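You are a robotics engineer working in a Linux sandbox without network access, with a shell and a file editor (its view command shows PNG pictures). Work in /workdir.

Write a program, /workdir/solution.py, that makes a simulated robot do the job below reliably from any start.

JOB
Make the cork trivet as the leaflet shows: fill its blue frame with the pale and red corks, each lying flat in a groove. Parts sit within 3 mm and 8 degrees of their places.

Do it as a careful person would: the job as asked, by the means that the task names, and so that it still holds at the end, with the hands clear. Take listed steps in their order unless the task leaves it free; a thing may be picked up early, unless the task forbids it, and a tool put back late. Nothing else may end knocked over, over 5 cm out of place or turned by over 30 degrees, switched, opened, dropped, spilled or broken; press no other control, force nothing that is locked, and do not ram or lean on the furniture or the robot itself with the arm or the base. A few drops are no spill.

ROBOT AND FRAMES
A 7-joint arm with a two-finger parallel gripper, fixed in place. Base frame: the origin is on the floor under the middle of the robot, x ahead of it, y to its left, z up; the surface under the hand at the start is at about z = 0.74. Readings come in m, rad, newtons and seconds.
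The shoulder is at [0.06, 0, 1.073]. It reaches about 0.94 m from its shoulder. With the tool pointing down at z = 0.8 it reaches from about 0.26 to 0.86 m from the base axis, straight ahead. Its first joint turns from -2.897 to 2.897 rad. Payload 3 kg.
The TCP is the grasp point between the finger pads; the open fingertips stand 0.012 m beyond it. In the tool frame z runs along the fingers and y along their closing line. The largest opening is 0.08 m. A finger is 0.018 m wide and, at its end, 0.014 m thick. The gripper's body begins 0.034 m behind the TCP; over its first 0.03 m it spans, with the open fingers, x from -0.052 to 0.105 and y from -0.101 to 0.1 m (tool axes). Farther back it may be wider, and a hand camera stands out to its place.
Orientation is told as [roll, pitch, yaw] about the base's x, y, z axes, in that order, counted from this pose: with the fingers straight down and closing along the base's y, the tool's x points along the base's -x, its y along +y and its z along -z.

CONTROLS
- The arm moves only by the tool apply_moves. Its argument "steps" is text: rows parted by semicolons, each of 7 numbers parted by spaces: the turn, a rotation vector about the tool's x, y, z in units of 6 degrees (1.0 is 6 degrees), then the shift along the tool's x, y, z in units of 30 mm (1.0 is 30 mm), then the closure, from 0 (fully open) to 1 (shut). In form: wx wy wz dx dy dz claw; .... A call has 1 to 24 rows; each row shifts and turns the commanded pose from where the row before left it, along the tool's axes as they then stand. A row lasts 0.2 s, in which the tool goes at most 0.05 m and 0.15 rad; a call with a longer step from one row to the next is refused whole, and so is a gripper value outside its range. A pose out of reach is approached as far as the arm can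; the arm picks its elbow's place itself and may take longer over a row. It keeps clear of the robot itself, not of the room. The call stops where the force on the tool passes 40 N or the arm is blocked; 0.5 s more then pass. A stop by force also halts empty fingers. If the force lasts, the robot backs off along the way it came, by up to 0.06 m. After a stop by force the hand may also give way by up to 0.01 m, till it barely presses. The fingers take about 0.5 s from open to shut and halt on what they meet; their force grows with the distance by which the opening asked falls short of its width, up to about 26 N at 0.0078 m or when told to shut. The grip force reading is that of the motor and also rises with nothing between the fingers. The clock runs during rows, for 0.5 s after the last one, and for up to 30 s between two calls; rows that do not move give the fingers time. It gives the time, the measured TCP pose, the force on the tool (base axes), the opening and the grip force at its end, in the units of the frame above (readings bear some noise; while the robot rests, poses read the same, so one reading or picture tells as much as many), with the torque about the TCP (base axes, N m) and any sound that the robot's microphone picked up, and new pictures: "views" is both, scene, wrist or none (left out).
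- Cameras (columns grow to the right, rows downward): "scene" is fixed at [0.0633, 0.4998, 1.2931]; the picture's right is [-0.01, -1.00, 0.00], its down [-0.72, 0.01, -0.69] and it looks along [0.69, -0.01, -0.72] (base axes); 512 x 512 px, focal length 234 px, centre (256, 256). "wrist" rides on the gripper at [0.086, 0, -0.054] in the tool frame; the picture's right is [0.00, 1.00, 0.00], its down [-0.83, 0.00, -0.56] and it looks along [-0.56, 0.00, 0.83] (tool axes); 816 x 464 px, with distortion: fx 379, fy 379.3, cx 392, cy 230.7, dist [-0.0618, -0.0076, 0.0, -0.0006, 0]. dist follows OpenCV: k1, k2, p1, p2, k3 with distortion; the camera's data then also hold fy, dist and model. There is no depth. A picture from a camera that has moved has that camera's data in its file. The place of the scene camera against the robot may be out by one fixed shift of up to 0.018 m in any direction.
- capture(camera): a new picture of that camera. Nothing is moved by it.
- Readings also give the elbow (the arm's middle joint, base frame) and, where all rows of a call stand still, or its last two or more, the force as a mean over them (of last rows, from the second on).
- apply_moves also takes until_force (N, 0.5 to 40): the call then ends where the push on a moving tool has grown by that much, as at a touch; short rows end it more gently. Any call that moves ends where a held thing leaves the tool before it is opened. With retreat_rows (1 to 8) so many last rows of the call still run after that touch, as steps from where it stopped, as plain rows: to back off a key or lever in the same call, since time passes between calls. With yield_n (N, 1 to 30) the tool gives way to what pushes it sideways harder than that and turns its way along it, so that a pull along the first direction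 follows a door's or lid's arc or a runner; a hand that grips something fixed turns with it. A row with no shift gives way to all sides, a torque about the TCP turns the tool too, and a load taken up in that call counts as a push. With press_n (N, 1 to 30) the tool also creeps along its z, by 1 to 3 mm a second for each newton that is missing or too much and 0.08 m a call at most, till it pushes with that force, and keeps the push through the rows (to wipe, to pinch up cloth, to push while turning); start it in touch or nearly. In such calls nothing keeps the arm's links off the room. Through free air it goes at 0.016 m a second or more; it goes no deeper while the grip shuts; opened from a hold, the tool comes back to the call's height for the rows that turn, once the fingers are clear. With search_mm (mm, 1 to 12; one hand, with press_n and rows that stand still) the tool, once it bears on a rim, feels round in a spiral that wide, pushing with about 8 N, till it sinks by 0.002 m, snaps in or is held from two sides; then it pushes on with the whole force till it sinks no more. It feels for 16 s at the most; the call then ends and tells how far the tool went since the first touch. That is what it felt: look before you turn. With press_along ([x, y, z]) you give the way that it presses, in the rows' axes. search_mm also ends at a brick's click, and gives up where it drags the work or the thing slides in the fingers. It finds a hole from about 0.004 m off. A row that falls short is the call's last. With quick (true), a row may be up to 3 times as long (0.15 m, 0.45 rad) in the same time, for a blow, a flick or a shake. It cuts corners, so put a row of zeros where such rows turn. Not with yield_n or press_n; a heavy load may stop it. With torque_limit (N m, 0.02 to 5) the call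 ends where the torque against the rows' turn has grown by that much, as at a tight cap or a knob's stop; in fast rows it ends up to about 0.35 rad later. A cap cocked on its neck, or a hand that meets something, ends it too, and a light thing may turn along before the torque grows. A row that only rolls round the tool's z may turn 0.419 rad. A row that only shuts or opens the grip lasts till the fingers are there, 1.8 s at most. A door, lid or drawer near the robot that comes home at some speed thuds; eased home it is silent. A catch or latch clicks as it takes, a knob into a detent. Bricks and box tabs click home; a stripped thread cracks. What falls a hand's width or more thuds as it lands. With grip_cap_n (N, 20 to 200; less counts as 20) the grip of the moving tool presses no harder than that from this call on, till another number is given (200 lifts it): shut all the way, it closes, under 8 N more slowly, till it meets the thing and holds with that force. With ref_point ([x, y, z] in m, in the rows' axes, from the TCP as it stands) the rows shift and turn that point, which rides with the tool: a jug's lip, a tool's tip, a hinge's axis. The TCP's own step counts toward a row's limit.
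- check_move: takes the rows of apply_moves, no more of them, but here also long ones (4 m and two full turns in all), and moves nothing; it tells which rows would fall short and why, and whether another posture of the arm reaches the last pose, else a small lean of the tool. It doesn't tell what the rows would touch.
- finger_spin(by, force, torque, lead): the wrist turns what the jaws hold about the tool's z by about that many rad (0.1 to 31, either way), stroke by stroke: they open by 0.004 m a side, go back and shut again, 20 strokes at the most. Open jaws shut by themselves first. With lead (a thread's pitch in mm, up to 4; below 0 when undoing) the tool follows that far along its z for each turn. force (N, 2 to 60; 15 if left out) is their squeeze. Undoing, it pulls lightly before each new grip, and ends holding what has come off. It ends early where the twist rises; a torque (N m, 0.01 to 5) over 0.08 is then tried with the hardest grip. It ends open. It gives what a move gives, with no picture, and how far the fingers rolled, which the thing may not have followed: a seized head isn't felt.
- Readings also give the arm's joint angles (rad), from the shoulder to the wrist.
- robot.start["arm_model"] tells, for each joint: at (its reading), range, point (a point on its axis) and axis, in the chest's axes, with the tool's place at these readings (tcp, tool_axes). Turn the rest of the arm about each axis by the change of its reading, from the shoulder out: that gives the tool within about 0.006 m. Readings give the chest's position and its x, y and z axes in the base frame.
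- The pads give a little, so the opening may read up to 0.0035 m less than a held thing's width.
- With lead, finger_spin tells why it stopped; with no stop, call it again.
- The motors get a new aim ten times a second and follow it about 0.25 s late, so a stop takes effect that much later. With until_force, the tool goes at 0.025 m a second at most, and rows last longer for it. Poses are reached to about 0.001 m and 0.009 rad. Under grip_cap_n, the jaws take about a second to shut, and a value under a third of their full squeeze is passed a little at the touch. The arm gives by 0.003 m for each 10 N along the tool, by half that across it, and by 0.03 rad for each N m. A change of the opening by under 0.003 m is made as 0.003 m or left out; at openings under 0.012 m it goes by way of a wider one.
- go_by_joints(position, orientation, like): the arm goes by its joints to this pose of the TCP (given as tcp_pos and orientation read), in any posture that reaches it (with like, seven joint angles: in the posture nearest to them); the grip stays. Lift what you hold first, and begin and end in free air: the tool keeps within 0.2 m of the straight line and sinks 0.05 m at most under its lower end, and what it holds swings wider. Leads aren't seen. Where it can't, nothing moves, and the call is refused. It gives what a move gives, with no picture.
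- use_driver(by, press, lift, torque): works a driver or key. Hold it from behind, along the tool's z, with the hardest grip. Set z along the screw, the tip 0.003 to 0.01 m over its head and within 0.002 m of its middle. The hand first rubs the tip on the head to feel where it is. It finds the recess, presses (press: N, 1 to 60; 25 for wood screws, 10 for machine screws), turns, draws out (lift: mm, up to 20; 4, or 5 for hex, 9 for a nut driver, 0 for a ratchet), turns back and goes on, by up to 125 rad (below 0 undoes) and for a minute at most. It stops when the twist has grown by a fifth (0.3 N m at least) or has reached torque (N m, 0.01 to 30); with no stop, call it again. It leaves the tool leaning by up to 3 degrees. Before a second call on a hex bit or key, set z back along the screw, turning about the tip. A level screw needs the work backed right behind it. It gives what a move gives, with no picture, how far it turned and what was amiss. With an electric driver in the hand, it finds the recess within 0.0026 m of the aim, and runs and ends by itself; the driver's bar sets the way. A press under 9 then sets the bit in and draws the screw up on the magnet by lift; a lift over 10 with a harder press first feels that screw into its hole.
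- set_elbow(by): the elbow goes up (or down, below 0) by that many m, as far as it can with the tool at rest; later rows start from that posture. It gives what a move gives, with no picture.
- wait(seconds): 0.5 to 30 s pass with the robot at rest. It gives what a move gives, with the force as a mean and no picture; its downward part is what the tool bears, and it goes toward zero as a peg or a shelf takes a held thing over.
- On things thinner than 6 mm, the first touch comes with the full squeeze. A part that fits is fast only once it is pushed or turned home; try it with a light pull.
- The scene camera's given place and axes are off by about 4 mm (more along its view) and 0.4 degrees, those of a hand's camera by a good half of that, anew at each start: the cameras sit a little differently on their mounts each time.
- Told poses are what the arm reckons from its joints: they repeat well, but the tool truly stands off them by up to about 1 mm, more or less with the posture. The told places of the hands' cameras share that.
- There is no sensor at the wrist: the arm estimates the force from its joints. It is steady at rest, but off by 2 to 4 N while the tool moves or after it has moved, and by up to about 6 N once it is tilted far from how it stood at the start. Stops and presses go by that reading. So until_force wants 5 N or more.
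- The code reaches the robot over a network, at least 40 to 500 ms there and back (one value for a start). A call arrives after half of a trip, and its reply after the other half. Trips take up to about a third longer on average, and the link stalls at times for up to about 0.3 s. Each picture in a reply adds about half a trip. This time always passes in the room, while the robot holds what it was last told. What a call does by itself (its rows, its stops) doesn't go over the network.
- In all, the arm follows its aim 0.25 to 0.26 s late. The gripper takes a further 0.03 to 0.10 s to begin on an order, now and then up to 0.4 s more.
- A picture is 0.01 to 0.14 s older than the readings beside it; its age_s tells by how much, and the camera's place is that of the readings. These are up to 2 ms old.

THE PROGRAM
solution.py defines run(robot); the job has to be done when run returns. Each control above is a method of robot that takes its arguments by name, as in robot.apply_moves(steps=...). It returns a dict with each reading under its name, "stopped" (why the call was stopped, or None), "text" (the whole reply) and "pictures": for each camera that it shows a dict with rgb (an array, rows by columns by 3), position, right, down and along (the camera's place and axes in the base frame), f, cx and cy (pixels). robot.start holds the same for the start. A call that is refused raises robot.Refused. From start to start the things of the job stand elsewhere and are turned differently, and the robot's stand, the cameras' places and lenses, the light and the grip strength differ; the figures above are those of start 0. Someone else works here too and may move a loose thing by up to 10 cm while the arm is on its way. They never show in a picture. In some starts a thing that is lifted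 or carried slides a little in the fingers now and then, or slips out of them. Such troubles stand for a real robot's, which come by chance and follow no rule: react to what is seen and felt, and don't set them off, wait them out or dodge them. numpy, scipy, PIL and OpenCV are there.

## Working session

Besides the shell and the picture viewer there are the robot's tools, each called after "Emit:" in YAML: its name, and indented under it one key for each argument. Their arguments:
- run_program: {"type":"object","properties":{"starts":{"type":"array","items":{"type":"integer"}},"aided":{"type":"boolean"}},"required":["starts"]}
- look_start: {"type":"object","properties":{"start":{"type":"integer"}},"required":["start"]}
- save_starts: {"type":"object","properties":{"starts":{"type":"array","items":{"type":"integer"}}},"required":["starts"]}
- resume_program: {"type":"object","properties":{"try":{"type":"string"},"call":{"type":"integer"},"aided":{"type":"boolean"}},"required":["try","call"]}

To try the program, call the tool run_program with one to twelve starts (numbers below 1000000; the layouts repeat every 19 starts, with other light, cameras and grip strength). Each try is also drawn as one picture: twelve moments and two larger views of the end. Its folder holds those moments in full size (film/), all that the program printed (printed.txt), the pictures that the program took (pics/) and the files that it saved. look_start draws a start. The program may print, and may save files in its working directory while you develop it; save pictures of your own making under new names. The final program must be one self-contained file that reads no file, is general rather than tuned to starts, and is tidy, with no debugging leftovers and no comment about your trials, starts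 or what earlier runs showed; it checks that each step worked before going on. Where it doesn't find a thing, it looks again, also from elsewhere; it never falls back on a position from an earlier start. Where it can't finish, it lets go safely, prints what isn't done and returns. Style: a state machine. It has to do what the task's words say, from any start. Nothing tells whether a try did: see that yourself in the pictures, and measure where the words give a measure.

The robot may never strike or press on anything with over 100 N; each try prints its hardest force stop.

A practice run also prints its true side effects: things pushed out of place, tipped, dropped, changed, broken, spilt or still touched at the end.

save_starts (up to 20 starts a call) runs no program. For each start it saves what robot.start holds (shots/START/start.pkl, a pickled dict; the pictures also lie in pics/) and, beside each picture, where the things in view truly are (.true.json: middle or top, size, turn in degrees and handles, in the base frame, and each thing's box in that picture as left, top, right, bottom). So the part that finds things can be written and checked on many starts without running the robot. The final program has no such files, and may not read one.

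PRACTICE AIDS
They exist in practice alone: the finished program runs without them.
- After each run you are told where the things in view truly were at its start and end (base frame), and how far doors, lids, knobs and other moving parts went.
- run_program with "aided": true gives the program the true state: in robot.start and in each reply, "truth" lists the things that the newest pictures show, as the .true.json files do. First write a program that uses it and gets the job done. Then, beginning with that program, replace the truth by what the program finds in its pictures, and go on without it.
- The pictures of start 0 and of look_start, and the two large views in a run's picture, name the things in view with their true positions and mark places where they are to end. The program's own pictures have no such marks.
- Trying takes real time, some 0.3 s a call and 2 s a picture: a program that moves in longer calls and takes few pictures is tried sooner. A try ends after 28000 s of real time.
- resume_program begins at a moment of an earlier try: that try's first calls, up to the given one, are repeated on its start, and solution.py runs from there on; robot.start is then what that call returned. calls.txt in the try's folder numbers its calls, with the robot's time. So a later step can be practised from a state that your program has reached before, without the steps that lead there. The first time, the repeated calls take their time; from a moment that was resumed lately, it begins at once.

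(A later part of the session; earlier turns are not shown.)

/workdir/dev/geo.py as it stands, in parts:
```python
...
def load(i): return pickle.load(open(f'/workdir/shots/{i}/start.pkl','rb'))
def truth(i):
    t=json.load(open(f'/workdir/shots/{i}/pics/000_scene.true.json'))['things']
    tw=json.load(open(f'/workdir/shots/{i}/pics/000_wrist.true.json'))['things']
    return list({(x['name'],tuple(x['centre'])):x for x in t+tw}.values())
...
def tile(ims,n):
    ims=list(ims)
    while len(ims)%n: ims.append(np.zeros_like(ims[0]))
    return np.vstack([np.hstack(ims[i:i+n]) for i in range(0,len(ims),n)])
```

```bash
mkdir -p /workdir/src && cd /workdir/src && cat > 10_head.py <<'EOF'
"""Make the cork trivet: lay ten pale and eight red corks in the blue frame, in the leaflet's order.

The program is a state machine (class Job).  Lengths are in metres, angles in radians, and places
in the robot's base frame unless a name says otherwise.
"""
import itertools
from dataclasses import dataclass, replace

import cv2
import numpy as np
from scipy.ndimage import gaussian_filter1d, map_coordinates
from scipy.optimize import least_squares
from scipy.spatial.transform import Rotation

# The parts
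TABLE_Z = 0.74
CORK_RADIUS, CORK_LENGTH = 0.011, 0.047
FRAME_HALF, FRAME_INNER_HALF, FRAME_HEIGHT = 0.0822, 0.0769, 0.020
CELL_PITCH, DIVIDER_HEIGHT, FLOOR_HEIGHT = 0.05175, 0.018, 0.004
LEAFLET_WIDTH, LEAFLET_HEIGHT = 0.42, 0.297
PALE, RED, BLUE = "pale", "red", "blue"

# The hand
FULL_OPENING, TIP_BEYOND_TCP = 0.08, 0.012
FINGERS_DOWN = np.diag([-1.0, 1.0, -1.0])
UP = np.array([0.0, 0.0, 1.0])


def unit(v):
    return v / np.linalg.norm(v, axis=-1, keepdims=True)


def heading(yaw):
    return np.array([np.cos(yaw), np.sin(yaw), 0.0])


def yaw_of(v):
    return float(np.arctan2(v[1], v[0]))


def about_z(yaw):
    return np.column_stack([heading(yaw), heading(yaw + np.pi / 2), UP])


def wrap(angle, period=2 * np.pi):
    return (angle + period / 2) % period - period / 2


def at_height(point, height):
    """The point over `point` that lies `height` above the table."""
    return np.array([point[0], point[1], TABLE_Z + height])


def measured_pose(reply):
    return np.array(reply["tcp_pos"], float), Rotation.from_euler("xyz", reply["orientation"]).as_matrix() @ FINGERS_DOWN


EOF
cat > 20_view.py <<'EOF'
# ---------------------------------------------------------------------------------- pictures

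class View:
    """A picture with its camera's place, and its colours as measured against the grey table."""

    # Where the fingers can stand in the hand camera's picture, in tool axes: the edge towards
    # the camera's field, as (y beyond the pad, z).
    def __init__(self, picture, origin=None, axes=None):
        self.rgb = picture["rgb"].astype(np.float32)
        self.origin = np.array(picture["position"], float) if origin is None else origin
        self.axes = np.array([picture[k] for k in ("right", "down", "along")], float) if axes is None else axes
        self.focal = np.array([picture["f"], picture.get("fy", picture["f"])], float)
        self.centre = np.array([picture["cx"], picture["cy"]], float)
        self.dist = np.array(picture.get("dist", np.zeros(5)), float)
        self.size = np.array(self.rgb.shape[1::-1])
        self.hidden = np.zeros(self.rgb.shape[:2], np.uint8)

    def project(self, points):
        """Pixels of points; far outside the picture for points that the lens cannot show."""
        local = (points - self.origin) @ self.axes.T
        x, y = np.moveaxis(local[..., :2] / np.maximum(local[..., 2:], 1e-6), -1, 0)
        k1, k2, p1, p2, k3 = self.dist
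        r2 = np.minimum(x * x + y * y, 3.0)
        gain = 1 + r2 * (k1 + r2 * (k2 + r2 * k3))
        bent = np.stack([x * gain + 2 * p1 * x * y + p2 * (r2 + 2 * x * x),
                         y * gain + p1 * (r2 + 2 * y * y) + 2 * p2 * x * y], -1)
        return np.where((r2 < 3.0)[..., None], bent * self.focal + self.centre, -1e4)

    def rays(self, pixels):
        matrix = np.array([[self.focal[0], 0, self.centre[0]], [0, self.focal[1], self.centre[1]], [0, 0, 1]])
        flat = cv2.undistortPoints(np.array(pixels, float).reshape(-1, 1, 2), matrix, self.dist).reshape(-1, 2)
        return unit(np.column_stack([flat, np.ones(len(flat))]) @ self.axes)

    def shows(self, pixels, border=2):
        """Which pixels lie in the picture and are not hidden."""
        inside = np.all((pixels >= border) & (pixels < self.size - 1 - border), -1)
        index = np.where(inside[..., None], np.rint(pixels), 0).astype(int)
        return inside & (self.hidden[index[..., 1], index[..., 0]] == 0)

    def hide(self, corners):
        """Mark the convex body with these corners as standing in the way."""
        local = (corners - self.origin) @ self.axes.T
        pixels = self.project(corners[local[:, 2] > 0.01])
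        pixels = pixels[pixels[:, 0] > -1e3]
        if len(pixels) >= 3:
            cv2.fillConvexPoly(self.hidden, cv2.convexHull(np.rint(pixels).astype(np.int32)), 1)

    def sample(self, pixels):
        flat = pixels.reshape(-1, pixels.shape[-2], 2).astype(np.float32)
        colours = cv2.remap(self.rgb, flat, None, cv2.INTER_LINEAR, borderMode=cv2.BORDER_REPLICATE)
        return colours.reshape(*pixels.shape[:-1], 3)

    def plan(self, points):
        """The colours at a grid of points, and which of them are in sight."""
        pixels = self.project(points)
        return self.sample(pixels), self.shows(pixels)


def grid_on_plane(centre, yaw, half_x, half_y, step):
    """A level grid of points round `centre`: columns run along `yaw`, rows to its left."""
    xs, ys = np.arange(-half_x, half_x + step / 2, step), np.arange(-half_y, half_y + step / 2, step)
    return centre + xs[None, :, None] * heading(yaw) + ys[:, None, None] * heading(yaw + np.pi / 2)


def tints(colours):
    """Log ratios of red to green and of green to blue, which do not depend on brightness."""
    logs = np.log(colours + 4.0)
    return logs[..., 0] - logs[..., 1], logs[..., 1] - logs[..., 2]


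def looks(colour, colours):
    """Which of the colours can be of a thing of that colour."""
    rg, gb = tints(colours)
    if colour == BLUE:
        return (rg < -0.2) & (rg + gb < -0.32)
    if colour == RED:
        return (rg > 0.48) & (gb < 0.15)
    return (rg + gb > 0.33) & (gb > 0.17) & (rg > 0.03) & (rg < 0.48)


def looks_grey(colours):
    rg, gb = tints(colours)
    return (abs(rg) < 0.075) & (abs(gb) < 0.085)


def strength(colour, colours):
    """A linear measure of that colour, which falls most steeply at the edge of such a thing."""
    red, green, blue = np.moveaxis(colours, -1, 0)
    return {BLUE: blue - red, RED: red - green, PALE: red - blue}[colour]


def profiles(view, pixels, normals, reach, smear=1):
    """Colours along the normals through the pixels, with the offsets and which lines are in sight."""
    offsets = np.arange(-reach - 3, reach + 3.01, 0.5)
    sideways = normals[:, ::-1] * [-1, 1]
    lines = pixels[:, None] + normals[:, None] * offsets[:, None]
    colours = np.mean([view.sample(lines + k * sideways[:, None]) for k in range(-smear, smear + 1)], 0)
    return offsets, colours, view.shows(lines)


def peaks(offsets, response):
    """Offset (to a fraction of a step), index and height of each row's highest inner value."""
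    rows = np.arange(len(response))
    index = np.argmax(response[:, 6:-6], 1) + 6
    before, top, after = (response[rows, index + k] for k in (-1, 0, 1))
    shift = 0.5 * (before - after) / np.minimum(before - 2 * top + after, -1e-6)
    is_peak = (top >= before) & (top >= after)
    return offsets[index] + 0.5 * np.clip(shift, -1, 1), index, np.where(is_peak, top, 0.0)


def find_edges(view, colour, pixels, normals, reach, smear=1):
    """Where a thing of that colour ends along each normal: offsets, and which were found."""
    offsets, colours, in_sight = profiles(view, pixels, normals, reach, smear)
    fall = -gaussian_filter1d(strength(colour, colours), 2, order=1, axis=1)
    found, index, height = peaks(offsets, fall * in_sight)
    rows = np.arange(len(pixels))
    good = (height > 0.8) & in_sight[rows, index - 5] & in_sight[rows, index + 5]
    return found, good & looks(colour, colours[rows, index - 5])


EOF
cat > 30_frame.py <<'EOF'
# --------------------------------------------------------------------------------- the frame

@dataclass
class Frame:
    """The frame's place.  Pale grooves run along its x axis, red ones along its y axis."""
    centre: np.ndarray
    yaw: float

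    def to_world(self, local):
        return local @ about_z(self.yaw).T + self.centre

    def to_local(self, points):
        return (points - self.centre) @ about_z(self.yaw)

    def shifted(self, change):
        return Frame(self.centre + [change[0], change[1], 0], self.yaw + change[2])

    def distance(self, points):
        """Level distance from the frame's outline, below zero inside it."""
        over = abs(self.to_local(points)[..., :2]) - FRAME_HALF
        return np.linalg.norm(np.maximum(over, 0), axis=-1) + np.minimum(over.max(-1), 0)


def spot_frames(view, around, half):
    """Frames that blue patches of the right size and shape suggest, the best first."""
    step = 0.003
    grid = grid_on_plane(at_height(around, FRAME_HEIGHT * 0.7), 0.0, half, half, step)
    colours, in_sight = view.plan(grid)
    blue = (looks(BLUE, colours) & in_sight).astype(np.uint8)
    blue = cv2.morphologyEx(blue, cv2.MORPH_CLOSE, np.ones((3, 3), np.uint8))
    spots = []
    for outline in cv2.findContours(blue, cv2.RETR_EXTERNAL, cv2.CHAIN_APPROX_SIMPLE)[0]:
        (column, row), sides, turn = cv2.minAreaRect(outline)
        sides = np.array(sides) * step
        if sides.min() > 0.05 and 0.12 < sides.max() < 0.24:
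            misfit = abs(sides - 2 * FRAME_HALF).sum() + 0.2 * (1 - cv2.contourArea(cv2.convexHull(outline)) * step ** 2 / sides.prod())
            spots.append((misfit, Frame(at_height(grid[0, 0] + [column * step, row * step, 0], 0), np.radians(turn))))
    return sorted(spots, key=lambda spot: spot[0])


def line_samples(view, frame, local, along, across):
    """Pixels of points on lines of the frame, with the picture's normals to those lines."""
    pixels = view.project(frame.to_world(local))
    tangents = view.project(frame.to_world(local + 0.001 * along)) - pixels
    outward = view.project(frame.to_world(local + 0.001 * across)) - pixels
    normals = unit(tangents[:, ::-1] * [-1, 1] + 1e-9)
    return pixels, normals * np.where((normals * outward).sum(1) < 0, -1, 1)[:, None]


def outline_marks(view, frame, reach):
    """Points of the frame's outline, where they are seen, their normals, and how many were sought."""
    spread = np.linspace(-0.074, 0.074, 38)
    eye = frame.to_local(view.origin)
    local, along, across = [], [], []
    for side in range(4):
        out, aside = heading(side * np.pi / 2), heading((side + 1) * np.pi / 2)
        height = 0.0 if eye @ out > FRAME_HALF else FRAME_HEIGHT
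        local.append(out * FRAME_HALF + UP * height + spread[:, None] * aside)
        along.append(np.tile(aside, (len(spread), 1)))
        across.append(np.tile(out, (len(spread), 1)))
    local, along, across = map(np.concatenate, (local, along, across))
    pixels, normals = line_samples(view, frame, local, along, across)
    offsets, good = find_edges(view, BLUE, pixels, normals, reach, smear=2)
    return local[good], (pixels + normals * offsets[:, None])[good], normals[good], int(view.shows(pixels, 6).sum())


def divider_lines(turned=False):
    """Points on the dividers' tops, with the directions along and across them."""
    spread = np.linspace(-0.018, 0.018, 6)
    x_axis, y_axis = np.eye(3)[:2]
    lines = []
    for i, j in itertools.product((-1, 0, 1), repeat=2):
        middle = np.array([i * CELL_PITCH, j * CELL_PITCH, DIVIDER_HEIGHT])
        lines.append((middle, x_axis, y_axis) if (i + j) % 2 == turned else (middle, y_axis, x_axis))
    for i, j in itertools.product((-1, 0, 1), (-0.5, 0.5)):
        lines.append((np.array([i * CELL_PITCH, j * CELL_PITCH, DIVIDER_HEIGHT]), x_axis, y_axis))
        lines.append((np.array([j * CELL_PITCH, i * CELL_PITCH, DIVIDER_HEIGHT]), y_axis, x_axis))
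    return (np.concatenate([middle + spread[:, None] * along for middle, along, _ in lines]),
            np.repeat([line[1] for line in lines], len(spread), 0),
            np.repeat([line[2] for line in lines], len(spread), 0))


def divider_marks(view, frame, reach):
    """Points of the dividers' bright tops, where they are seen, their normals and their brightness."""
    local, along, across = divider_lines()
    pixels, normals = line_samples(view, frame, local, along, across)
    offsets, colours, in_sight = profiles(view, pixels, normals, reach, smear=3)
    ridge = -gaussian_filter1d(np.log(colours.mean(2) + 4), 1.6, order=2, axis=1)
    found, _, height = peaks(offsets, ridge)
    good = in_sight.all(1) & (height > 0.004) & looks(BLUE, colours[:, 0]) & looks(BLUE, colours[:, -1])
    return local[good], (pixels + normals * found[:, None])[good], normals[good], height[good]


def mark_errors(view, frame, marks):
    local, pixels, normals = marks[:3]
    return ((view.project(frame.to_world(local)) - pixels) * normals).sum(1)


def fit_frame(view, frame, reaches, slack=0.02):
    """Fit the frame's outline; returns the frame and the share of the outline in sight that agrees."""
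    guess = frame
    for reach in reaches:
        marks = outline_marks(view, frame, reach)
        if len(marks[0]) < 12:
            return guess, 0.0

        def errors(change):
            prior = change / [slack, slack, slack / FRAME_HALF]
            return np.concatenate([mark_errors(view, guess.shifted(change), marks), prior])

        start = [*(frame.centre - guess.centre)[:2], frame.yaw - guess.yaw]
        frame = guess.shifted(least_squares(errors, start, loss="soft_l1", x_scale=0.001).x)
    return frame, float((abs(mark_errors(view, frame, marks)) < 2.5).sum() / max(marks[3], 30))


def turn_to_weave(views, frame):
    """Of the two ways that a square outline allows, the frame whose dividers show in the views."""
    options = [frame, frame.shifted([0, 0, np.pi / 2])]
    scores = [sum(np.minimum(divider_marks(view, option, 2)[3], 0.03).sum() for view in views) for option in options]
    return options[int(np.argmax(scores))]


EOF
cd /workdir && cat > dev/build.sh <<'EOF'
#!/bin/bash
cd /workdir && cat src/[0-9]*.py > dev/sol.py
EOF
chmod +x dev/build.sh && dev/build.sh && python3 -c "
import sys,glob; sys.path.insert(0,'dev')
from geo import *
import sol as S
for i in range(39):
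    s=load(i);T=truth(i)
    fr=[t for t in T if 'frame' in t['name']][0];c=np.array(fr['centre'])
    o=[]
    for cam in ('scene','wrist'):
        v=S.View(s['pictures'][cam])
        o.append([(round(float(m),3),int(np.linalg.norm((f.centre-c)[:2])*1e3)) for m,f in S.spot_frames(v,np.zeros(3),1.0)])
    print(i,o)
"
```

```text
0 [[(0.02, 4), (0.142, 475)], [(0.012, 3)]]
1 [[(0.023, 18)], [(0.01, 7)]]
2 [[(0.013, 5)], [(0.031, 3)]]
3 [[(0.033, 14), (0.156, 723)], [(0.02, 0)]]
4 [[(0.013, 20)], [(0.005, 0)]]
5 [[(0.03, 7), (0.175, 653)], [(0.049, 8)]]
6 [[(0.017, 10)], [(0.029, 4)]]
7 [[(0.041, 21)], [(0.024, 3)]]
8 [[(0.021, 11), (0.168, 420)], []]
9 [[(0.046, 25)], [(0.009, 2)]]
10 [[(0.044, 15)], [(0.024, 7)]]
11 [[(0.079, 11)], [(0.042, 2)]]
12 [[(0.049, 26)], [(0.02, 10)]]
13 [[(0.086, 19)], [(0.02, 3)]]
14 [[(0.018, 9)], [(0.014, 12)]]
15 [[(0.041, 26)], [(0.013, 4), (0.179, 663)]]
16 [[(0.02, 12), (0.179, 383)], [(0.033, 4)]]
17 [[(0.036, 8)], [(0.029, 2)]]
18 [[(0.039, 19)], [(0.016, 4)]]
19 [[(0.043, 21)], [(0.029, 1)]]
20 [[(0.017, 4)], [(0.033, 6)]]
21 [[(0.024, 6)], [(0.018, 0)]]
22 [[(0.027, 16)], [(0.013, 4)]]
23 [[(0.022, 8)], [(0.014, 4)]]
24 [[(0.036, 28)], [(0.011, 6), (0.176, 688)]]
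25 [[(0.051, 23)], [(0.021, 5)]]
26 [[(0.169, 39)], [(0.022, 5)]]
27 [[(0.035, 15)], [(0.031, 3)]]
28 [[(0.012, 18)], [(0.028, 10)]]
29 [[(0.02, 8), (0.195, 325)], [(0.01, 3), (0.184, 685)]]
30 [[(0.012, 7)], [(0.016, 1)]]
31 [[(0.029, 22)], [(0.019, 3)]]
32 [[(0.025, 17)], [(0.091, 8)]]
33 [[(0.012, 16), (0.212, 318)], [(0.013, 4), (0.172, 683)]]
34 [[(0.024, 8)], [(0.023, 4)]]
35 [[(0.049, 15)], [(0.01, 2), (0.103, 711)]]
36 [[(0.04, 21)], [(0.019, 5)]]
37 [[(0.038, 13)], [(0.033, 5)]]
38 [[(0.024, 19), (0.14, 512)], [(0.032, 4)]]
```

```bash
cd /workdir && cp dev/sol.py solution.py && cat >> solution.py <<'EOF'
Rot=Rotation
def rows(p,R,p1,R1,claw,step=0.04,turn=0.12):
    rv=Rot.from_matrix(R.T@R1).as_rotvec()
    n=int(max(1,np.ceil(np.linalg.norm(p1-p)/step),np.ceil(np.linalg.norm(rv)/turn)))
    out=[];Q=R
    for i in range(n):
        d=Q.T@(p1-p)/n
        out.append(' '.join(f'{v:.5f}' for v in [*(rv/n/np.radians(6)),*(d/0.03),claw]))
        Q=Q@Rot.from_rotvec(rv/n).as_matrix()
    return out
def run(robot):
    import pickle
    r=robot.start
    log=[r]
    cmd=measured_pose(r)
    def go(p1,R1,claw=0,views='wrist'):
        nonlocal r,cmd
        rs=rows(*cmd,np.array(p1),R1,claw)
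        cmd=(p1,R1)
        r=robot.apply_moves(steps=';'.join(rs+['0 0 0 0 0 0 %f'%claw]),views=views)
        log.append(r)
        if r['stopped']: print(r['stopped'])
    c=min([s for k in r['pictures'].values() for s in spot_frames(View(k),np.zeros(3),1.0)],key=lambda s:s[0])[1].centre
    a=np.arctan2(c[1],c[0])
    def look(c,yaw,h,back):
        R=about_z(yaw)@FINGERS_DOWN
        go(c+UP*h-back*heading(yaw)-R@np.array([0.086,0,-0.054]),R)
    look(c,a,0.36,0.17)
    look(c+0.08*heading(a-np.pi/2),a,0.30,0.15)
    P=np.array([t['centre'][:2] for t in robot.start['truth'] if 'cork' in t['name']])
    u=np.linalg.svd(P-P.mean(0))[2][0];n=np.array([-u[1],u[0]]);n*=np.sign(n@c[:2]);b=yaw_of(n)
    look(c+0.27*heading(b-np.pi/2),b,0.35,0.17)
    look(c,b-1.2,0.24,0.11)
    look(c,b,0.20,0.11)
    look(c,b+1.2,0.24,0.11)
    look(c+0.27*heading(b+np.pi/2),b,0.35,0.17)
    pickle.dump(log,open('log.pkl','wb'))
EOF
```

```text
(no output)
```

Emit:
run_program:
  starts: [0,1,2,3,4,5,6,7,8,9]
  aided: true

```text
start 0: the program ran to its end; ended at 18 s after 7 calls; force stops 0; side effects: none; picture: runs/006_start0/film.png
truly, at the start (base frame, m): trivet frame middle [0.52, 0.44, 0.75], turned -55.0 degrees; pale cork middle [0.697, 0.373, 0.751], turned 50.0 degrees; pale cork middle [0.579, 0.269, 0.751], turned 92.0 degrees; pale cork middle [0.399, 0.662, 0.751], turned -118.0 degrees; pale cork middle [0.633, 0.203, 0.751], turned -106.0 degrees; pale cork middle [0.468, 0.587, 0.751], turned -153.0 degrees; pale cork middle [0.686, 0.292, 0.751], turned 38.0 degrees; pale cork middle [0.849, 0.322, 0.751], turned 21.0 degrees; pale cork middle [0.734, 0.153, 0.751], turned -107.0 degrees; pale cork middle [0.762, 0.21, 0.751],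 turned 4.0 degrees; pale cork middle [0.347, 0.637, 0.751], turned -143.0 degrees; red cork middle [0.28, 0.676, 0.751], turned 76.0 degrees; red cork middle [0.346, 0.501, 0.751], turned -127.0 degrees; red cork middle [0.64, 0.36, 0.751], turned 72.0 degrees; red cork middle [0.4, 0.545, 0.751], turned 4.0 degrees; red cork middle [0.403, 0.744, 0.751], turned 3.0 degrees
truly, at the end (base frame, m): trivet frame middle [0.52, 0.44, 0.75], turned -55.0 degrees; pale cork middle [0.697, 0.373, 0.751], turned 50.0 degrees; pale cork middle [0.579, 0.269, 0.751], turned 92.0 degrees; pale cork middle [0.399, 0.662, 0.751], turned -118.0 degrees; pale cork middle [0.633, 0.203, 0.751], turned -106.0 degrees; pale cork middle [0.468, 0.587, 0.751], turned -153.0 degrees; pale cork middle [0.686, 0.292, 0.751], turned 38.0 degrees; pale cork middle [0.849, 0.322, 0.751], turned 21.0 degrees; pale cork middle [0.734, 0.153, 0.751], turned -107.0 degrees; pale cork middle [0.762, 0.21, 0.751], turned 4.0 degrees; pale cork middle [0.347, 0.637, 0.751], turned -143.0 degrees; red cork middle [0.28, 0.676, 0.751], turned 76.0 degrees; red cork middle [0.346, 0.501, 0.751], turned -127.0 degrees; red cork middle [0.64, 0.36, 0.751], turned 72.0 degrees; red cork middle [0.4, 0.545, 0.751], turned 4.0 degrees; red cork middle [0.403, 0.744, 0.751], turned 3.0 degrees

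start 1: the program ran to its end; ended at 18 s after 7 calls; force stops 0; side effects: none; picture: runs/006_start1/film.png
truly, at the start (base frame, m): trivet frame middle [0.545, 0.394, 0.75], turned 136.0 degrees; pale cork middle [0.709, 0.323, 0.751], turned 57.0 degrees; pale cork middle [0.61, 0.227, 0.751], turned 58.0 degrees; pale cork middle [0.379, 0.608, 0.751], turned -112.0 degrees; pale cork middle [0.57, 0.194, 0.751], turned -137.0 degrees; pale cork middle [0.477, 0.565, 0.751], turned -108.0 degrees; pale cork middle [0.694, 0.233, 0.751], turned 61.0 degrees; pale cork middle [0.864, 0.278, 0.751], turned 14.0 degrees; pale cork middle [0.667, 0.117, 0.751], turned -93.0 degrees; pale cork middle [0.849, 0.216, 0.751], turned 58.0 degrees; pale cork middle [0.359, 0.544, 0.751], turned -150.0 degrees; red cork middle [0.363, 0.714, 0.751], turned 61.0 degrees; red cork middle [0.42, 0.333, 0.751], turned -161.0 degrees; red cork middle [0.625, 0.283, 0.751], turned 64.0 degrees; red cork middle [0.375, 0.425, 0.751], turned -4.0 degrees; red cork middle [0.315, 0.642, 0.751], turned 43.0 degrees
truly, at the end (base frame, m): trivet frame middle [0.545, 0.394, 0.75], turned 136.0 degrees; pale cork middle [0.709, 0.323, 0.751], turned 57.0 degrees; pale cork middle [0.61, 0.227, 0.751], turned 58.0 degrees; pale cork middle [0.379, 0.608, 0.751], turned -112.0 degrees; pale cork middle [0.57, 0.194, 0.751], turned -137.0 degrees; pale cork middle [0.477, 0.565, 0.751], turned -108.0 degrees; pale cork middle [0.694, 0.233, 0.751], turned 61.0 degrees; pale cork middle [0.864, 0.278, 0.751], turned 14.0 degrees; pale cork middle [0.667, 0.117, 0.751], turned -93.0 degrees; pale cork middle [0.849, 0.216, 0.751], turned 58.0 degrees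; pale cork middle [0.359, 0.544, 0.751], turned -150.0 degrees; red cork middle [0.363, 0.714, 0.751], turned 61.0 degrees; red cork middle [0.42, 0.333, 0.751], turned -161.0 degrees; red cork middle [0.625, 0.283, 0.751], turned 64.0 degrees; red cork middle [0.375, 0.425, 0.751], turned -4.0 degrees; red cork middle [0.315, 0.642, 0.751], turned 43.0 degrees

start 2: the program ran to its end; ended at 20 s after 7 calls; force stops 0; side effects: none; picture: runs/006_start2/film.png
truly, at the start (base frame, m): trivet frame middle [0.485, 0.378, 0.75], turned 55.0 degrees; pale cork middle [0.681, 0.331, 0.751], turned 40.0 degrees; pale cork middle [0.563, 0.256, 0.751], turned 81.0 degrees; pale cork middle [0.506, 0.626, 0.751], turned -139.0 degrees; pale cork middle [0.649, 0.162, 0.751], turned -152.0 degrees; pale cork middle [0.49, 0.583, 0.751], turned -129.0 degrees; pale cork middle [0.701, 0.218, 0.751], turned 42.0 degrees; pale cork middle [0.856, 0.196, 0.751], turned 34.0 degrees; pale cork middle [0.676, 0.079, 0.751], turned -111.0 degrees; pale cork middle [0.803, 0.165, 0.751], turned -9.0 degrees; pale cork middle [0.429, 0.625, 0.751], turned 167.0 degrees; red cork middle [0.282, 0.615, 0.751], turned 71.0 degrees; red cork middle [0.33, 0.43, 0.751], turned -144.0 degrees; red cork middle [0.631, 0.3, 0.751], turned 61.0 degrees; red cork middle [0.376, 0.485, 0.751], turned 8.0 degrees; red cork middle [0.352, 0.64, 0.751], turned 1.0 degrees
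truly, at the end (base frame, m): trivet frame middle [0.485, 0.378, 0.75], turned 55.0 degrees; pale cork middle [0.681, 0.331, 0.751], turned 40.0 degrees; pale cork middle [0.563, 0.256, 0.751], turned 81.0 degrees; pale cork middle [0.506, 0.626, 0.751], turned -139.0 degrees; pale cork middle [0.649, 0.162, 0.751], turned -152.0 degrees; pale cork middle [0.49, 0.583, 0.751], turned -129.0 degrees; pale cork middle [0.701, 0.218, 0.751], turned 42.0 degrees; pale cork middle [0.856, 0.196, 0.751], turned 34.0 degrees; pale cork middle [0.676, 0.079, 0.751], turned -111.0 degrees; pale cork middle [0.803, 0.165, 0.751], turned -9.0 degrees; pale cork middle [0.429, 0.625, 0.751], turned 167.0 degrees; red cork middle [0.282, 0.615, 0.751], turned 71.0 degrees; red cork middle [0.33, 0.43, 0.751], turned -144.0 degrees; red cork middle [0.631, 0.3, 0.751], turned 61.0 degrees; red cork middle [0.376, 0.485, 0.751], turned 8.0 degrees; red cork middle [0.352, 0.64, 0.751], turned 1.0 degrees

start 3: the program ran to its end; ended at 17 s after 7 calls; force stops 0; side effects: none; picture: runs/006_start3/film.png
truly, at the start (base frame, m): trivet frame middle [0.582, 0.238, 0.75], turned -33.0 degrees; pale cork middle [0.731, 0.175, 0.751], turned 24.0 degrees; pale cork middle [0.658, 0.075, 0.751], turned 63.0 degrees; pale cork middle [0.454, 0.474, 0.751], turned -98.0 degrees; pale cork middle [0.721, 0.042, 0.751], turned -131.0 degrees; pale cork middle [0.516, 0.397, 0.751], turned -144.0 degrees; pale cork middle [0.776, 0.071, 0.751], turned 56.0 degrees; pale cork middle [0.856, 0.056, 0.751], turned 28.0 degrees; pale cork middle [0.783, -0.07, 0.751], turned -138.0 degrees; pale cork middle [0.811, 0.007, 0.751], turned 20.0 degrees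; pale cork middle [0.432, 0.412, 0.751], turned -163.0 degrees; red cork middle [0.384, 0.458, 0.751], turned 58.0 degrees; red cork middle [0.427, 0.284, 0.751], turned -160.0 degrees; red cork middle [0.711, 0.116, 0.751], turned 49.0 degrees; red cork middle [0.488, 0.351, 0.751], turned 43.0 degrees; red cork middle [0.334, 0.512, 0.751], turned 10.0 degrees
truly, at the end (base frame, m): trivet frame middle [0.582, 0.238, 0.75], turned -33.0 degrees; pale cork middle [0.731, 0.175, 0.751], turned 24.0 degrees; pale cork middle [0.658, 0.075, 0.751], turned 63.0 degrees; pale cork middle [0.454, 0.474, 0.751], turned -98.0 degrees; pale cork middle [0.721, 0.042, 0.751], turned -131.0 degrees; pale cork middle [0.516, 0.397, 0.751], turned -144.0 degrees; pale cork middle [0.776, 0.071, 0.751], turned 56.0 degrees; pale cork middle [0.856, 0.056, 0.751], turned 28.0 degrees; pale cork middle [0.783, -0.07, 0.751], turned -138.0 degrees; pale cork middle [0.811, 0.007, 0.751], turned 20.0 degrees; pale cork middle [0.432, 0.412, 0.751], turned -163.0 degrees; red cork middle [0.384, 0.458, 0.751], turned 58.0 degrees; red cork middle [0.427, 0.284, 0.751], turned -160.0 degrees; red cork middle [0.711, 0.116, 0.751], turned 49.0 degrees; red cork middle [0.488, 0.351, 0.751], turned 43.0 degrees; red cork middle [0.334, 0.512, 0.751], turned 10.0 degrees

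start 4: the program ran to its end; ended at 18 s after 7 calls; force stops 0; side effects: none; picture: runs/006_start4/film.png
truly, at the start (base frame, m): trivet frame middle [0.443, 0.398, 0.75], turned 138.0 degrees; pale cork middle [0.608, 0.326, 0.751], turned 57.0 degrees; pale cork middle [0.515, 0.211, 0.751], turned 43.0 degrees; pale cork middle [0.327, 0.594, 0.751], turned -113.0 degrees; pale cork middle [0.584, 0.157, 0.751], turned -113.0 degrees; pale cork middle [0.378, 0.525, 0.751], turned -126.0 degrees; pale cork middle [0.636, 0.216, 0.751], turned 58.0 degrees; pale cork middle [0.776, 0.27, 0.751], turned 19.0 degrees; pale cork middle [0.655, 0.072, 0.751], turned -125.0 degrees; pale cork middle [0.706, 0.141, 0.751], turned -11.0 degrees; pale cork middle [0.264, 0.543, 0.751], turned -174.0 degrees; red cork middle [0.193, 0.618, 0.751], turned 52.0 degrees; red cork middle [0.317, 0.452, 0.751], turned -139.0 degrees; red cork middle [0.537, 0.267, 0.751], turned 78.0 degrees; red cork middle [0.338, 0.497, 0.751], turned 26.0 degrees; red cork middle [0.272, 0.716, 0.751], turned 59.0 degrees
truly, at the end (base frame, m): trivet frame middle [0.443, 0.398, 0.75], turned 138.0 degrees; pale cork middle [0.608, 0.326, 0.751], turned 57.0 degrees; pale cork middle [0.515, 0.211, 0.751], turned 43.0 degrees; pale cork middle [0.327, 0.594, 0.751], turned -113.0 degrees; pale cork middle [0.584, 0.157, 0.751], turned -113.0 degrees; pale cork middle [0.378, 0.525, 0.751], turned -126.0 degrees; pale cork middle [0.636, 0.216, 0.751], turned 58.0 degrees; pale cork middle [0.776, 0.27, 0.751], turned 19.0 degrees; pale cork middle [0.655, 0.072, 0.751], turned -125.0 degrees; pale cork middle [0.706, 0.141, 0.751], turned -11.0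 degrees; pale cork middle [0.264, 0.543, 0.751], turned -174.0 degrees; red cork middle [0.193, 0.618, 0.751], turned 52.0 degrees; red cork middle [0.317, 0.452, 0.751], turned -139.0 degrees; red cork middle [0.537, 0.267, 0.751], turned 78.0 degrees; red cork middle [0.338, 0.497, 0.751], turned 26.0 degrees; red cork middle [0.272, 0.716, 0.751], turned 59.0 degrees

start 5: the program ran to its end; ended at 18 s after 7 calls; force stops 0; side effects: none; picture: runs/006_start5/film.png
truly, at the start (base frame, m): trivet frame middle [0.565, 0.267, 0.75], turned -152.0 degrees; pale cork middle [0.72, 0.198, 0.751], turned 52.0 degrees; pale cork middle [0.619, 0.099, 0.751], turned 64.0 degrees; pale cork middle [0.447, 0.504, 0.751], turned -126.0 degrees; pale cork middle [0.664, 0.035, 0.751], turned -100.0 degrees; pale cork middle [0.507, 0.459, 0.751], turned -134.0 degrees; pale cork middle [0.732, 0.114, 0.751], turned 28.0 degrees; pale cork middle [0.873, 0.132, 0.751], turned 45.0 degrees; pale cork middle [0.778, -0.036, 0.751], turned -126.0 degrees; pale cork middle [0.836, 0.038, 0.751], turned 5.0 degrees; pale cork middle [0.386, 0.47, 0.751], turned -151.0 degrees; red cork middle [0.334, 0.52, 0.751], turned 64.0 degrees; red cork middle [0.371, 0.337, 0.751], turned -156.0 degrees; red cork middle [0.671, 0.164, 0.751], turned 61.0 degrees; red cork middle [0.472, 0.388, 0.751], turned 0.0 degrees; red cork middle [0.463, 0.566, 0.751], turned 20.0 degrees
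truly, at the end (base frame, m): trivet frame middle [0.565, 0.267, 0.75], turned -152.0 degrees; pale cork middle [0.72, 0.198, 0.751], turned 52.0 degrees; pale cork middle [0.619, 0.099, 0.751], turned 64.0 degrees; pale cork middle [0.447, 0.504, 0.751], turned -126.0 degrees; pale cork middle [0.664, 0.035, 0.751], turned -100.0 degrees; pale cork middle [0.507, 0.459, 0.751], turned -134.0 degrees; pale cork middle [0.732, 0.114, 0.751], turned 28.0 degrees; pale cork middle [0.873, 0.132, 0.751], turned 45.0 degrees; pale cork middle [0.778, -0.036, 0.751], turned -126.0 degrees; pale cork middle [0.836, 0.038, 0.751], turned 5.0 degrees; pale cork middle [0.386, 0.47, 0.751], turned -151.0 degrees; red cork middle [0.334, 0.52, 0.751], turned 64.0 degrees; red cork middle [0.371, 0.337, 0.751], turned -156.0 degrees; red cork middle [0.671, 0.164, 0.751], turned 61.0 degrees; red cork middle [0.472, 0.388, 0.751], turned 0.0 degrees; red cork middle [0.463, 0.566, 0.751], turned 20.0 degrees

start 6: the program ran to its end; ended at 19 s after 7 calls; force stops 0; side effects: none; picture: runs/006_start6/film.png
truly, at the start (base frame, m): trivet frame middle [0.564, 0.412, 0.75], turned 52.0 degrees; pale cork middle [0.72, 0.329, 0.751], turned 57.0 degrees; pale cork middle [0.625, 0.268, 0.751], turned 79.0 degrees; pale cork middle [0.49, 0.667, 0.751], turned -90.0 degrees; pale cork middle [0.705, 0.204, 0.751], turned -109.0 degrees; pale cork middle [0.504, 0.549, 0.751], turned -141.0 degrees; pale cork middle [0.591, 0.231, 0.751], turned 39.0 degrees; pale cork middle [0.881, 0.278, 0.751], turned 9.0 degrees; pale cork middle [0.76, 0.097, 0.751], turned -148.0 degrees; pale cork middle [0.795, 0.165, 0.751], turned 24.0 degrees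; pale cork middle [0.423, 0.649, 0.751], turned -126.0 degrees; red cork middle [0.388, 0.599, 0.751], turned 98.0 degrees; red cork middle [0.397, 0.501, 0.751], turned -166.0 degrees; red cork middle [0.683, 0.295, 0.751], turned 65.0 degrees; red cork middle [0.464, 0.513, 0.751], turned 29.0 degrees; red cork middle [0.473, 0.776, 0.751], turned 21.0 degrees
truly, at the end (base frame, m): trivet frame middle [0.564, 0.412, 0.75], turned 52.0 degrees; pale cork middle [0.72, 0.329, 0.751], turned 57.0 degrees; pale cork middle [0.625, 0.268, 0.751], turned 79.0 degrees; pale cork middle [0.49, 0.667, 0.751], turned -90.0 degrees; pale cork middle [0.705, 0.204, 0.751], turned -109.0 degrees; pale cork middle [0.504, 0.549, 0.751], turned -141.0 degrees; pale cork middle [0.591, 0.231, 0.751], turned 39.0 degrees; pale cork middle [0.881, 0.278, 0.751], turned 9.0 degrees; pale cork middle [0.76, 0.097, 0.751], turned -148.0 degrees; pale cork middle [0.795, 0.165, 0.751], turned 24.0 degrees; pale cork middle [0.423, 0.649, 0.751], turned -126.0 degrees; red cork middle [0.388, 0.599, 0.751], turned 98.0 degrees; red cork middle [0.397, 0.501, 0.751], turned -166.0 degrees; red cork middle [0.683, 0.295, 0.751], turned 65.0 degrees; red cork middle [0.464, 0.513, 0.751], turned 29.0 degrees; red cork middle [0.473, 0.776, 0.751], turned 21.0 degrees

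start 7: the program ran to its end; ended at 20 s after 7 calls; force stops 0; side effects: none; picture: runs/006_start7/film.png
truly, at the start (base frame, m): trivet frame middle [0.513, 0.372, 0.75], turned -45.0 degrees; pale cork middle [0.682, 0.321, 0.751], turned 13.0 degrees; pale cork middle [0.557, 0.218, 0.751], turned 59.0 degrees; pale cork middle [0.385, 0.59, 0.751], turned -113.0 degrees; pale cork middle [0.654, 0.186, 0.751], turned -153.0 degrees; pale cork middle [0.447, 0.555, 0.751], turned -128.0 degrees; pale cork middle [0.802, 0.283, 0.751], turned 33.0 degrees; pale cork middle [0.833, 0.221, 0.751], turned 6.0 degrees; pale cork middle [0.677, 0.081, 0.751], turned -141.0 degrees; pale cork middle [0.774, 0.114, 0.751], turned 49.0 degrees; pale cork middle [0.348, 0.537, 0.751], turned -146.0 degrees; red cork middle [0.287, 0.615, 0.751], turned 29.0 degrees; red cork middle [0.386, 0.443, 0.751], turned -135.0 degrees; red cork middle [0.607, 0.259, 0.751], turned 57.0 degrees; red cork middle [0.436, 0.476, 0.751], turned 20.0 degrees; red cork middle [0.396, 0.676, 0.751], turned 21.0 degrees
truly, at the end (base frame, m): trivet frame middle [0.513, 0.372, 0.75], turned -45.0 degrees; pale cork middle [0.682, 0.321, 0.751], turned 13.0 degrees; pale cork middle [0.557, 0.218, 0.751], turned 59.0 degrees; pale cork middle [0.385, 0.59, 0.751], turned -113.0 degrees; pale cork middle [0.654, 0.186, 0.751], turned -153.0 degrees; pale cork middle [0.447, 0.555, 0.751], turned -128.0 degrees; pale cork middle [0.802, 0.283, 0.751], turned 33.0 degrees; pale cork middle [0.833, 0.221, 0.751], turned 6.0 degrees; pale cork middle [0.677, 0.081, 0.751], turned -141.0 degrees; pale cork middle [0.774, 0.114, 0.751], turned 49.0 degrees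; pale cork middle [0.348, 0.537, 0.751], turned -146.0 degrees; red cork middle [0.287, 0.615, 0.751], turned 29.0 degrees; red cork middle [0.386, 0.443, 0.751], turned -135.0 degrees; red cork middle [0.607, 0.259, 0.751], turned 57.0 degrees; red cork middle [0.436, 0.476, 0.751], turned 20.0 degrees; red cork middle [0.396, 0.676, 0.751], turned 21.0 degrees

start 8: the program ran to its end; ended at 23 s after 7 calls; force stops 0; side effects: none; picture: runs/006_start8/film.png
truly, at the start (base frame, m): trivet frame middle [0.483, 0.363, 0.75], turned -60.0 degrees; pale cork middle [0.669, 0.285, 0.751], turned 45.0 degrees; pale cork middle [0.54, 0.195, 0.751], turned 58.0 degrees; pale cork middle [0.362, 0.57, 0.751], turned -145.0 degrees; pale cork middle [0.622, 0.137, 0.751], turned -148.0 degrees; pale cork middle [0.407, 0.511, 0.751], turned -146.0 degrees; pale cork middle [0.675, 0.176, 0.751], turned 47.0 degrees; pale cork middle [0.843, 0.232, 0.751], turned 19.0 degrees; pale cork middle [0.681, 0.055, 0.751], turned -100.0 degrees; pale cork middle [0.817, 0.158, 0.751], turned 54.0 degrees; pale cork middle [0.315, 0.512, 0.751], turned -164.0 degrees; red cork middle [0.234, 0.619, 0.751], turned 48.0 degrees; red cork middle [0.331, 0.413, 0.751], turned -121.0 degrees; red cork middle [0.628, 0.231, 0.751], turned 31.0 degrees; red cork middle [0.373, 0.462, 0.751], turned 26.0 degrees; red cork middle [0.303, 0.658, 0.751], turned 27.0 degrees
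truly, at the end (base frame, m): trivet frame middle [0.483, 0.363, 0.75], turned -60.0 degrees; pale cork middle [0.669, 0.285, 0.751], turned 45.0 degrees; pale cork middle [0.54, 0.195, 0.751], turned 58.0 degrees; pale cork middle [0.362, 0.57, 0.751], turned -145.0 degrees; pale cork middle [0.622, 0.137, 0.751], turned -148.0 degrees; pale cork middle [0.407, 0.511, 0.751], turned -146.0 degrees; pale cork middle [0.675, 0.176, 0.751], turned 47.0 degrees; pale cork middle [0.843, 0.232, 0.751], turned 19.0 degrees; pale cork middle [0.681, 0.055, 0.751], turned -100.0 degrees; pale cork middle [0.817, 0.158, 0.751], turned 54.0 degrees; pale cork middle [0.315, 0.512, 0.751], turned -164.0 degrees; red cork middle [0.234, 0.619, 0.751], turned 48.0 degrees; red cork middle [0.331, 0.413, 0.751], turned -121.0 degrees; red cork middle [0.628, 0.231, 0.751], turned 31.0 degrees; red cork middle [0.373, 0.462, 0.751], turned 26.0 degrees; red cork middle [0.303, 0.658, 0.751], turned 27.0 degrees

start 9: the program ran to its end; ended at 19 s after 7 calls; force stops 0; side effects: none; picture: runs/006_start9/film.png
truly, at the start (base frame, m): trivet frame middle [0.547, 0.337, 0.75], turned -59.0 degrees; pale cork middle [0.721, 0.287, 0.751], turned 30.0 degrees; pale cork middle [0.603, 0.192, 0.751], turned 53.0 degrees; pale cork middle [0.435, 0.551, 0.751], turned -98.0 degrees; pale cork middle [0.683, 0.128, 0.751], turned -108.0 degrees; pale cork middle [0.504, 0.521, 0.751], turned -137.0 degrees; pale cork middle [0.717, 0.171, 0.751], turned 37.0 degrees; pale cork middle [0.888, 0.217, 0.751], turned 51.0 degrees; pale cork middle [0.736, 0.078, 0.751], turned -108.0 degrees; pale cork middle [0.823, 0.094, 0.751], turned 24.0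 degrees; pale cork middle [0.4, 0.513, 0.751], turned -140.0 degrees; red cork middle [0.338, 0.559, 0.751], turned 95.0 degrees; red cork middle [0.406, 0.411, 0.751], turned -137.0 degrees; red cork middle [0.671, 0.245, 0.751], turned 52.0 degrees; red cork middle [0.469, 0.485, 0.751], turned 38.0 degrees; red cork middle [0.343, 0.668, 0.751], turned 23.0 degrees
truly, at the end (base frame, m): trivet frame middle [0.547, 0.337, 0.75], turned -59.0 degrees; pale cork middle [0.721, 0.287, 0.751], turned 30.0 degrees; pale cork middle [0.603, 0.192, 0.751], turned 53.0 degrees; pale cork middle [0.435, 0.551, 0.751], turned -98.0 degrees; pale cork middle [0.683, 0.128, 0.751], turned -108.0 degrees; pale cork middle [0.504, 0.521, 0.751], turned -137.0 degrees; pale cork middle [0.717, 0.171, 0.751], turned 37.0 degrees; pale cork middle [0.888, 0.217, 0.751], turned 51.0 degrees; pale cork middle [0.736, 0.078, 0.751], turned -108.0 degrees; pale cork middle [0.823, 0.094, 0.751], turned 24.0 degrees; pale cork middle [0.4, 0.513, 0.751], turned -140.0 degrees; red cork middle [0.338, 0.559, 0.751], turned 95.0 degrees; red cork middle [0.406, 0.411, 0.751], turned -137.0 degrees; red cork middle [0.671, 0.245, 0.751], turned 52.0 degrees; red cork middle [0.469, 0.485, 0.751], turned 38.0 degrees; red cork middle [0.343, 0.668, 0.751], turned 23.0 degrees
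```

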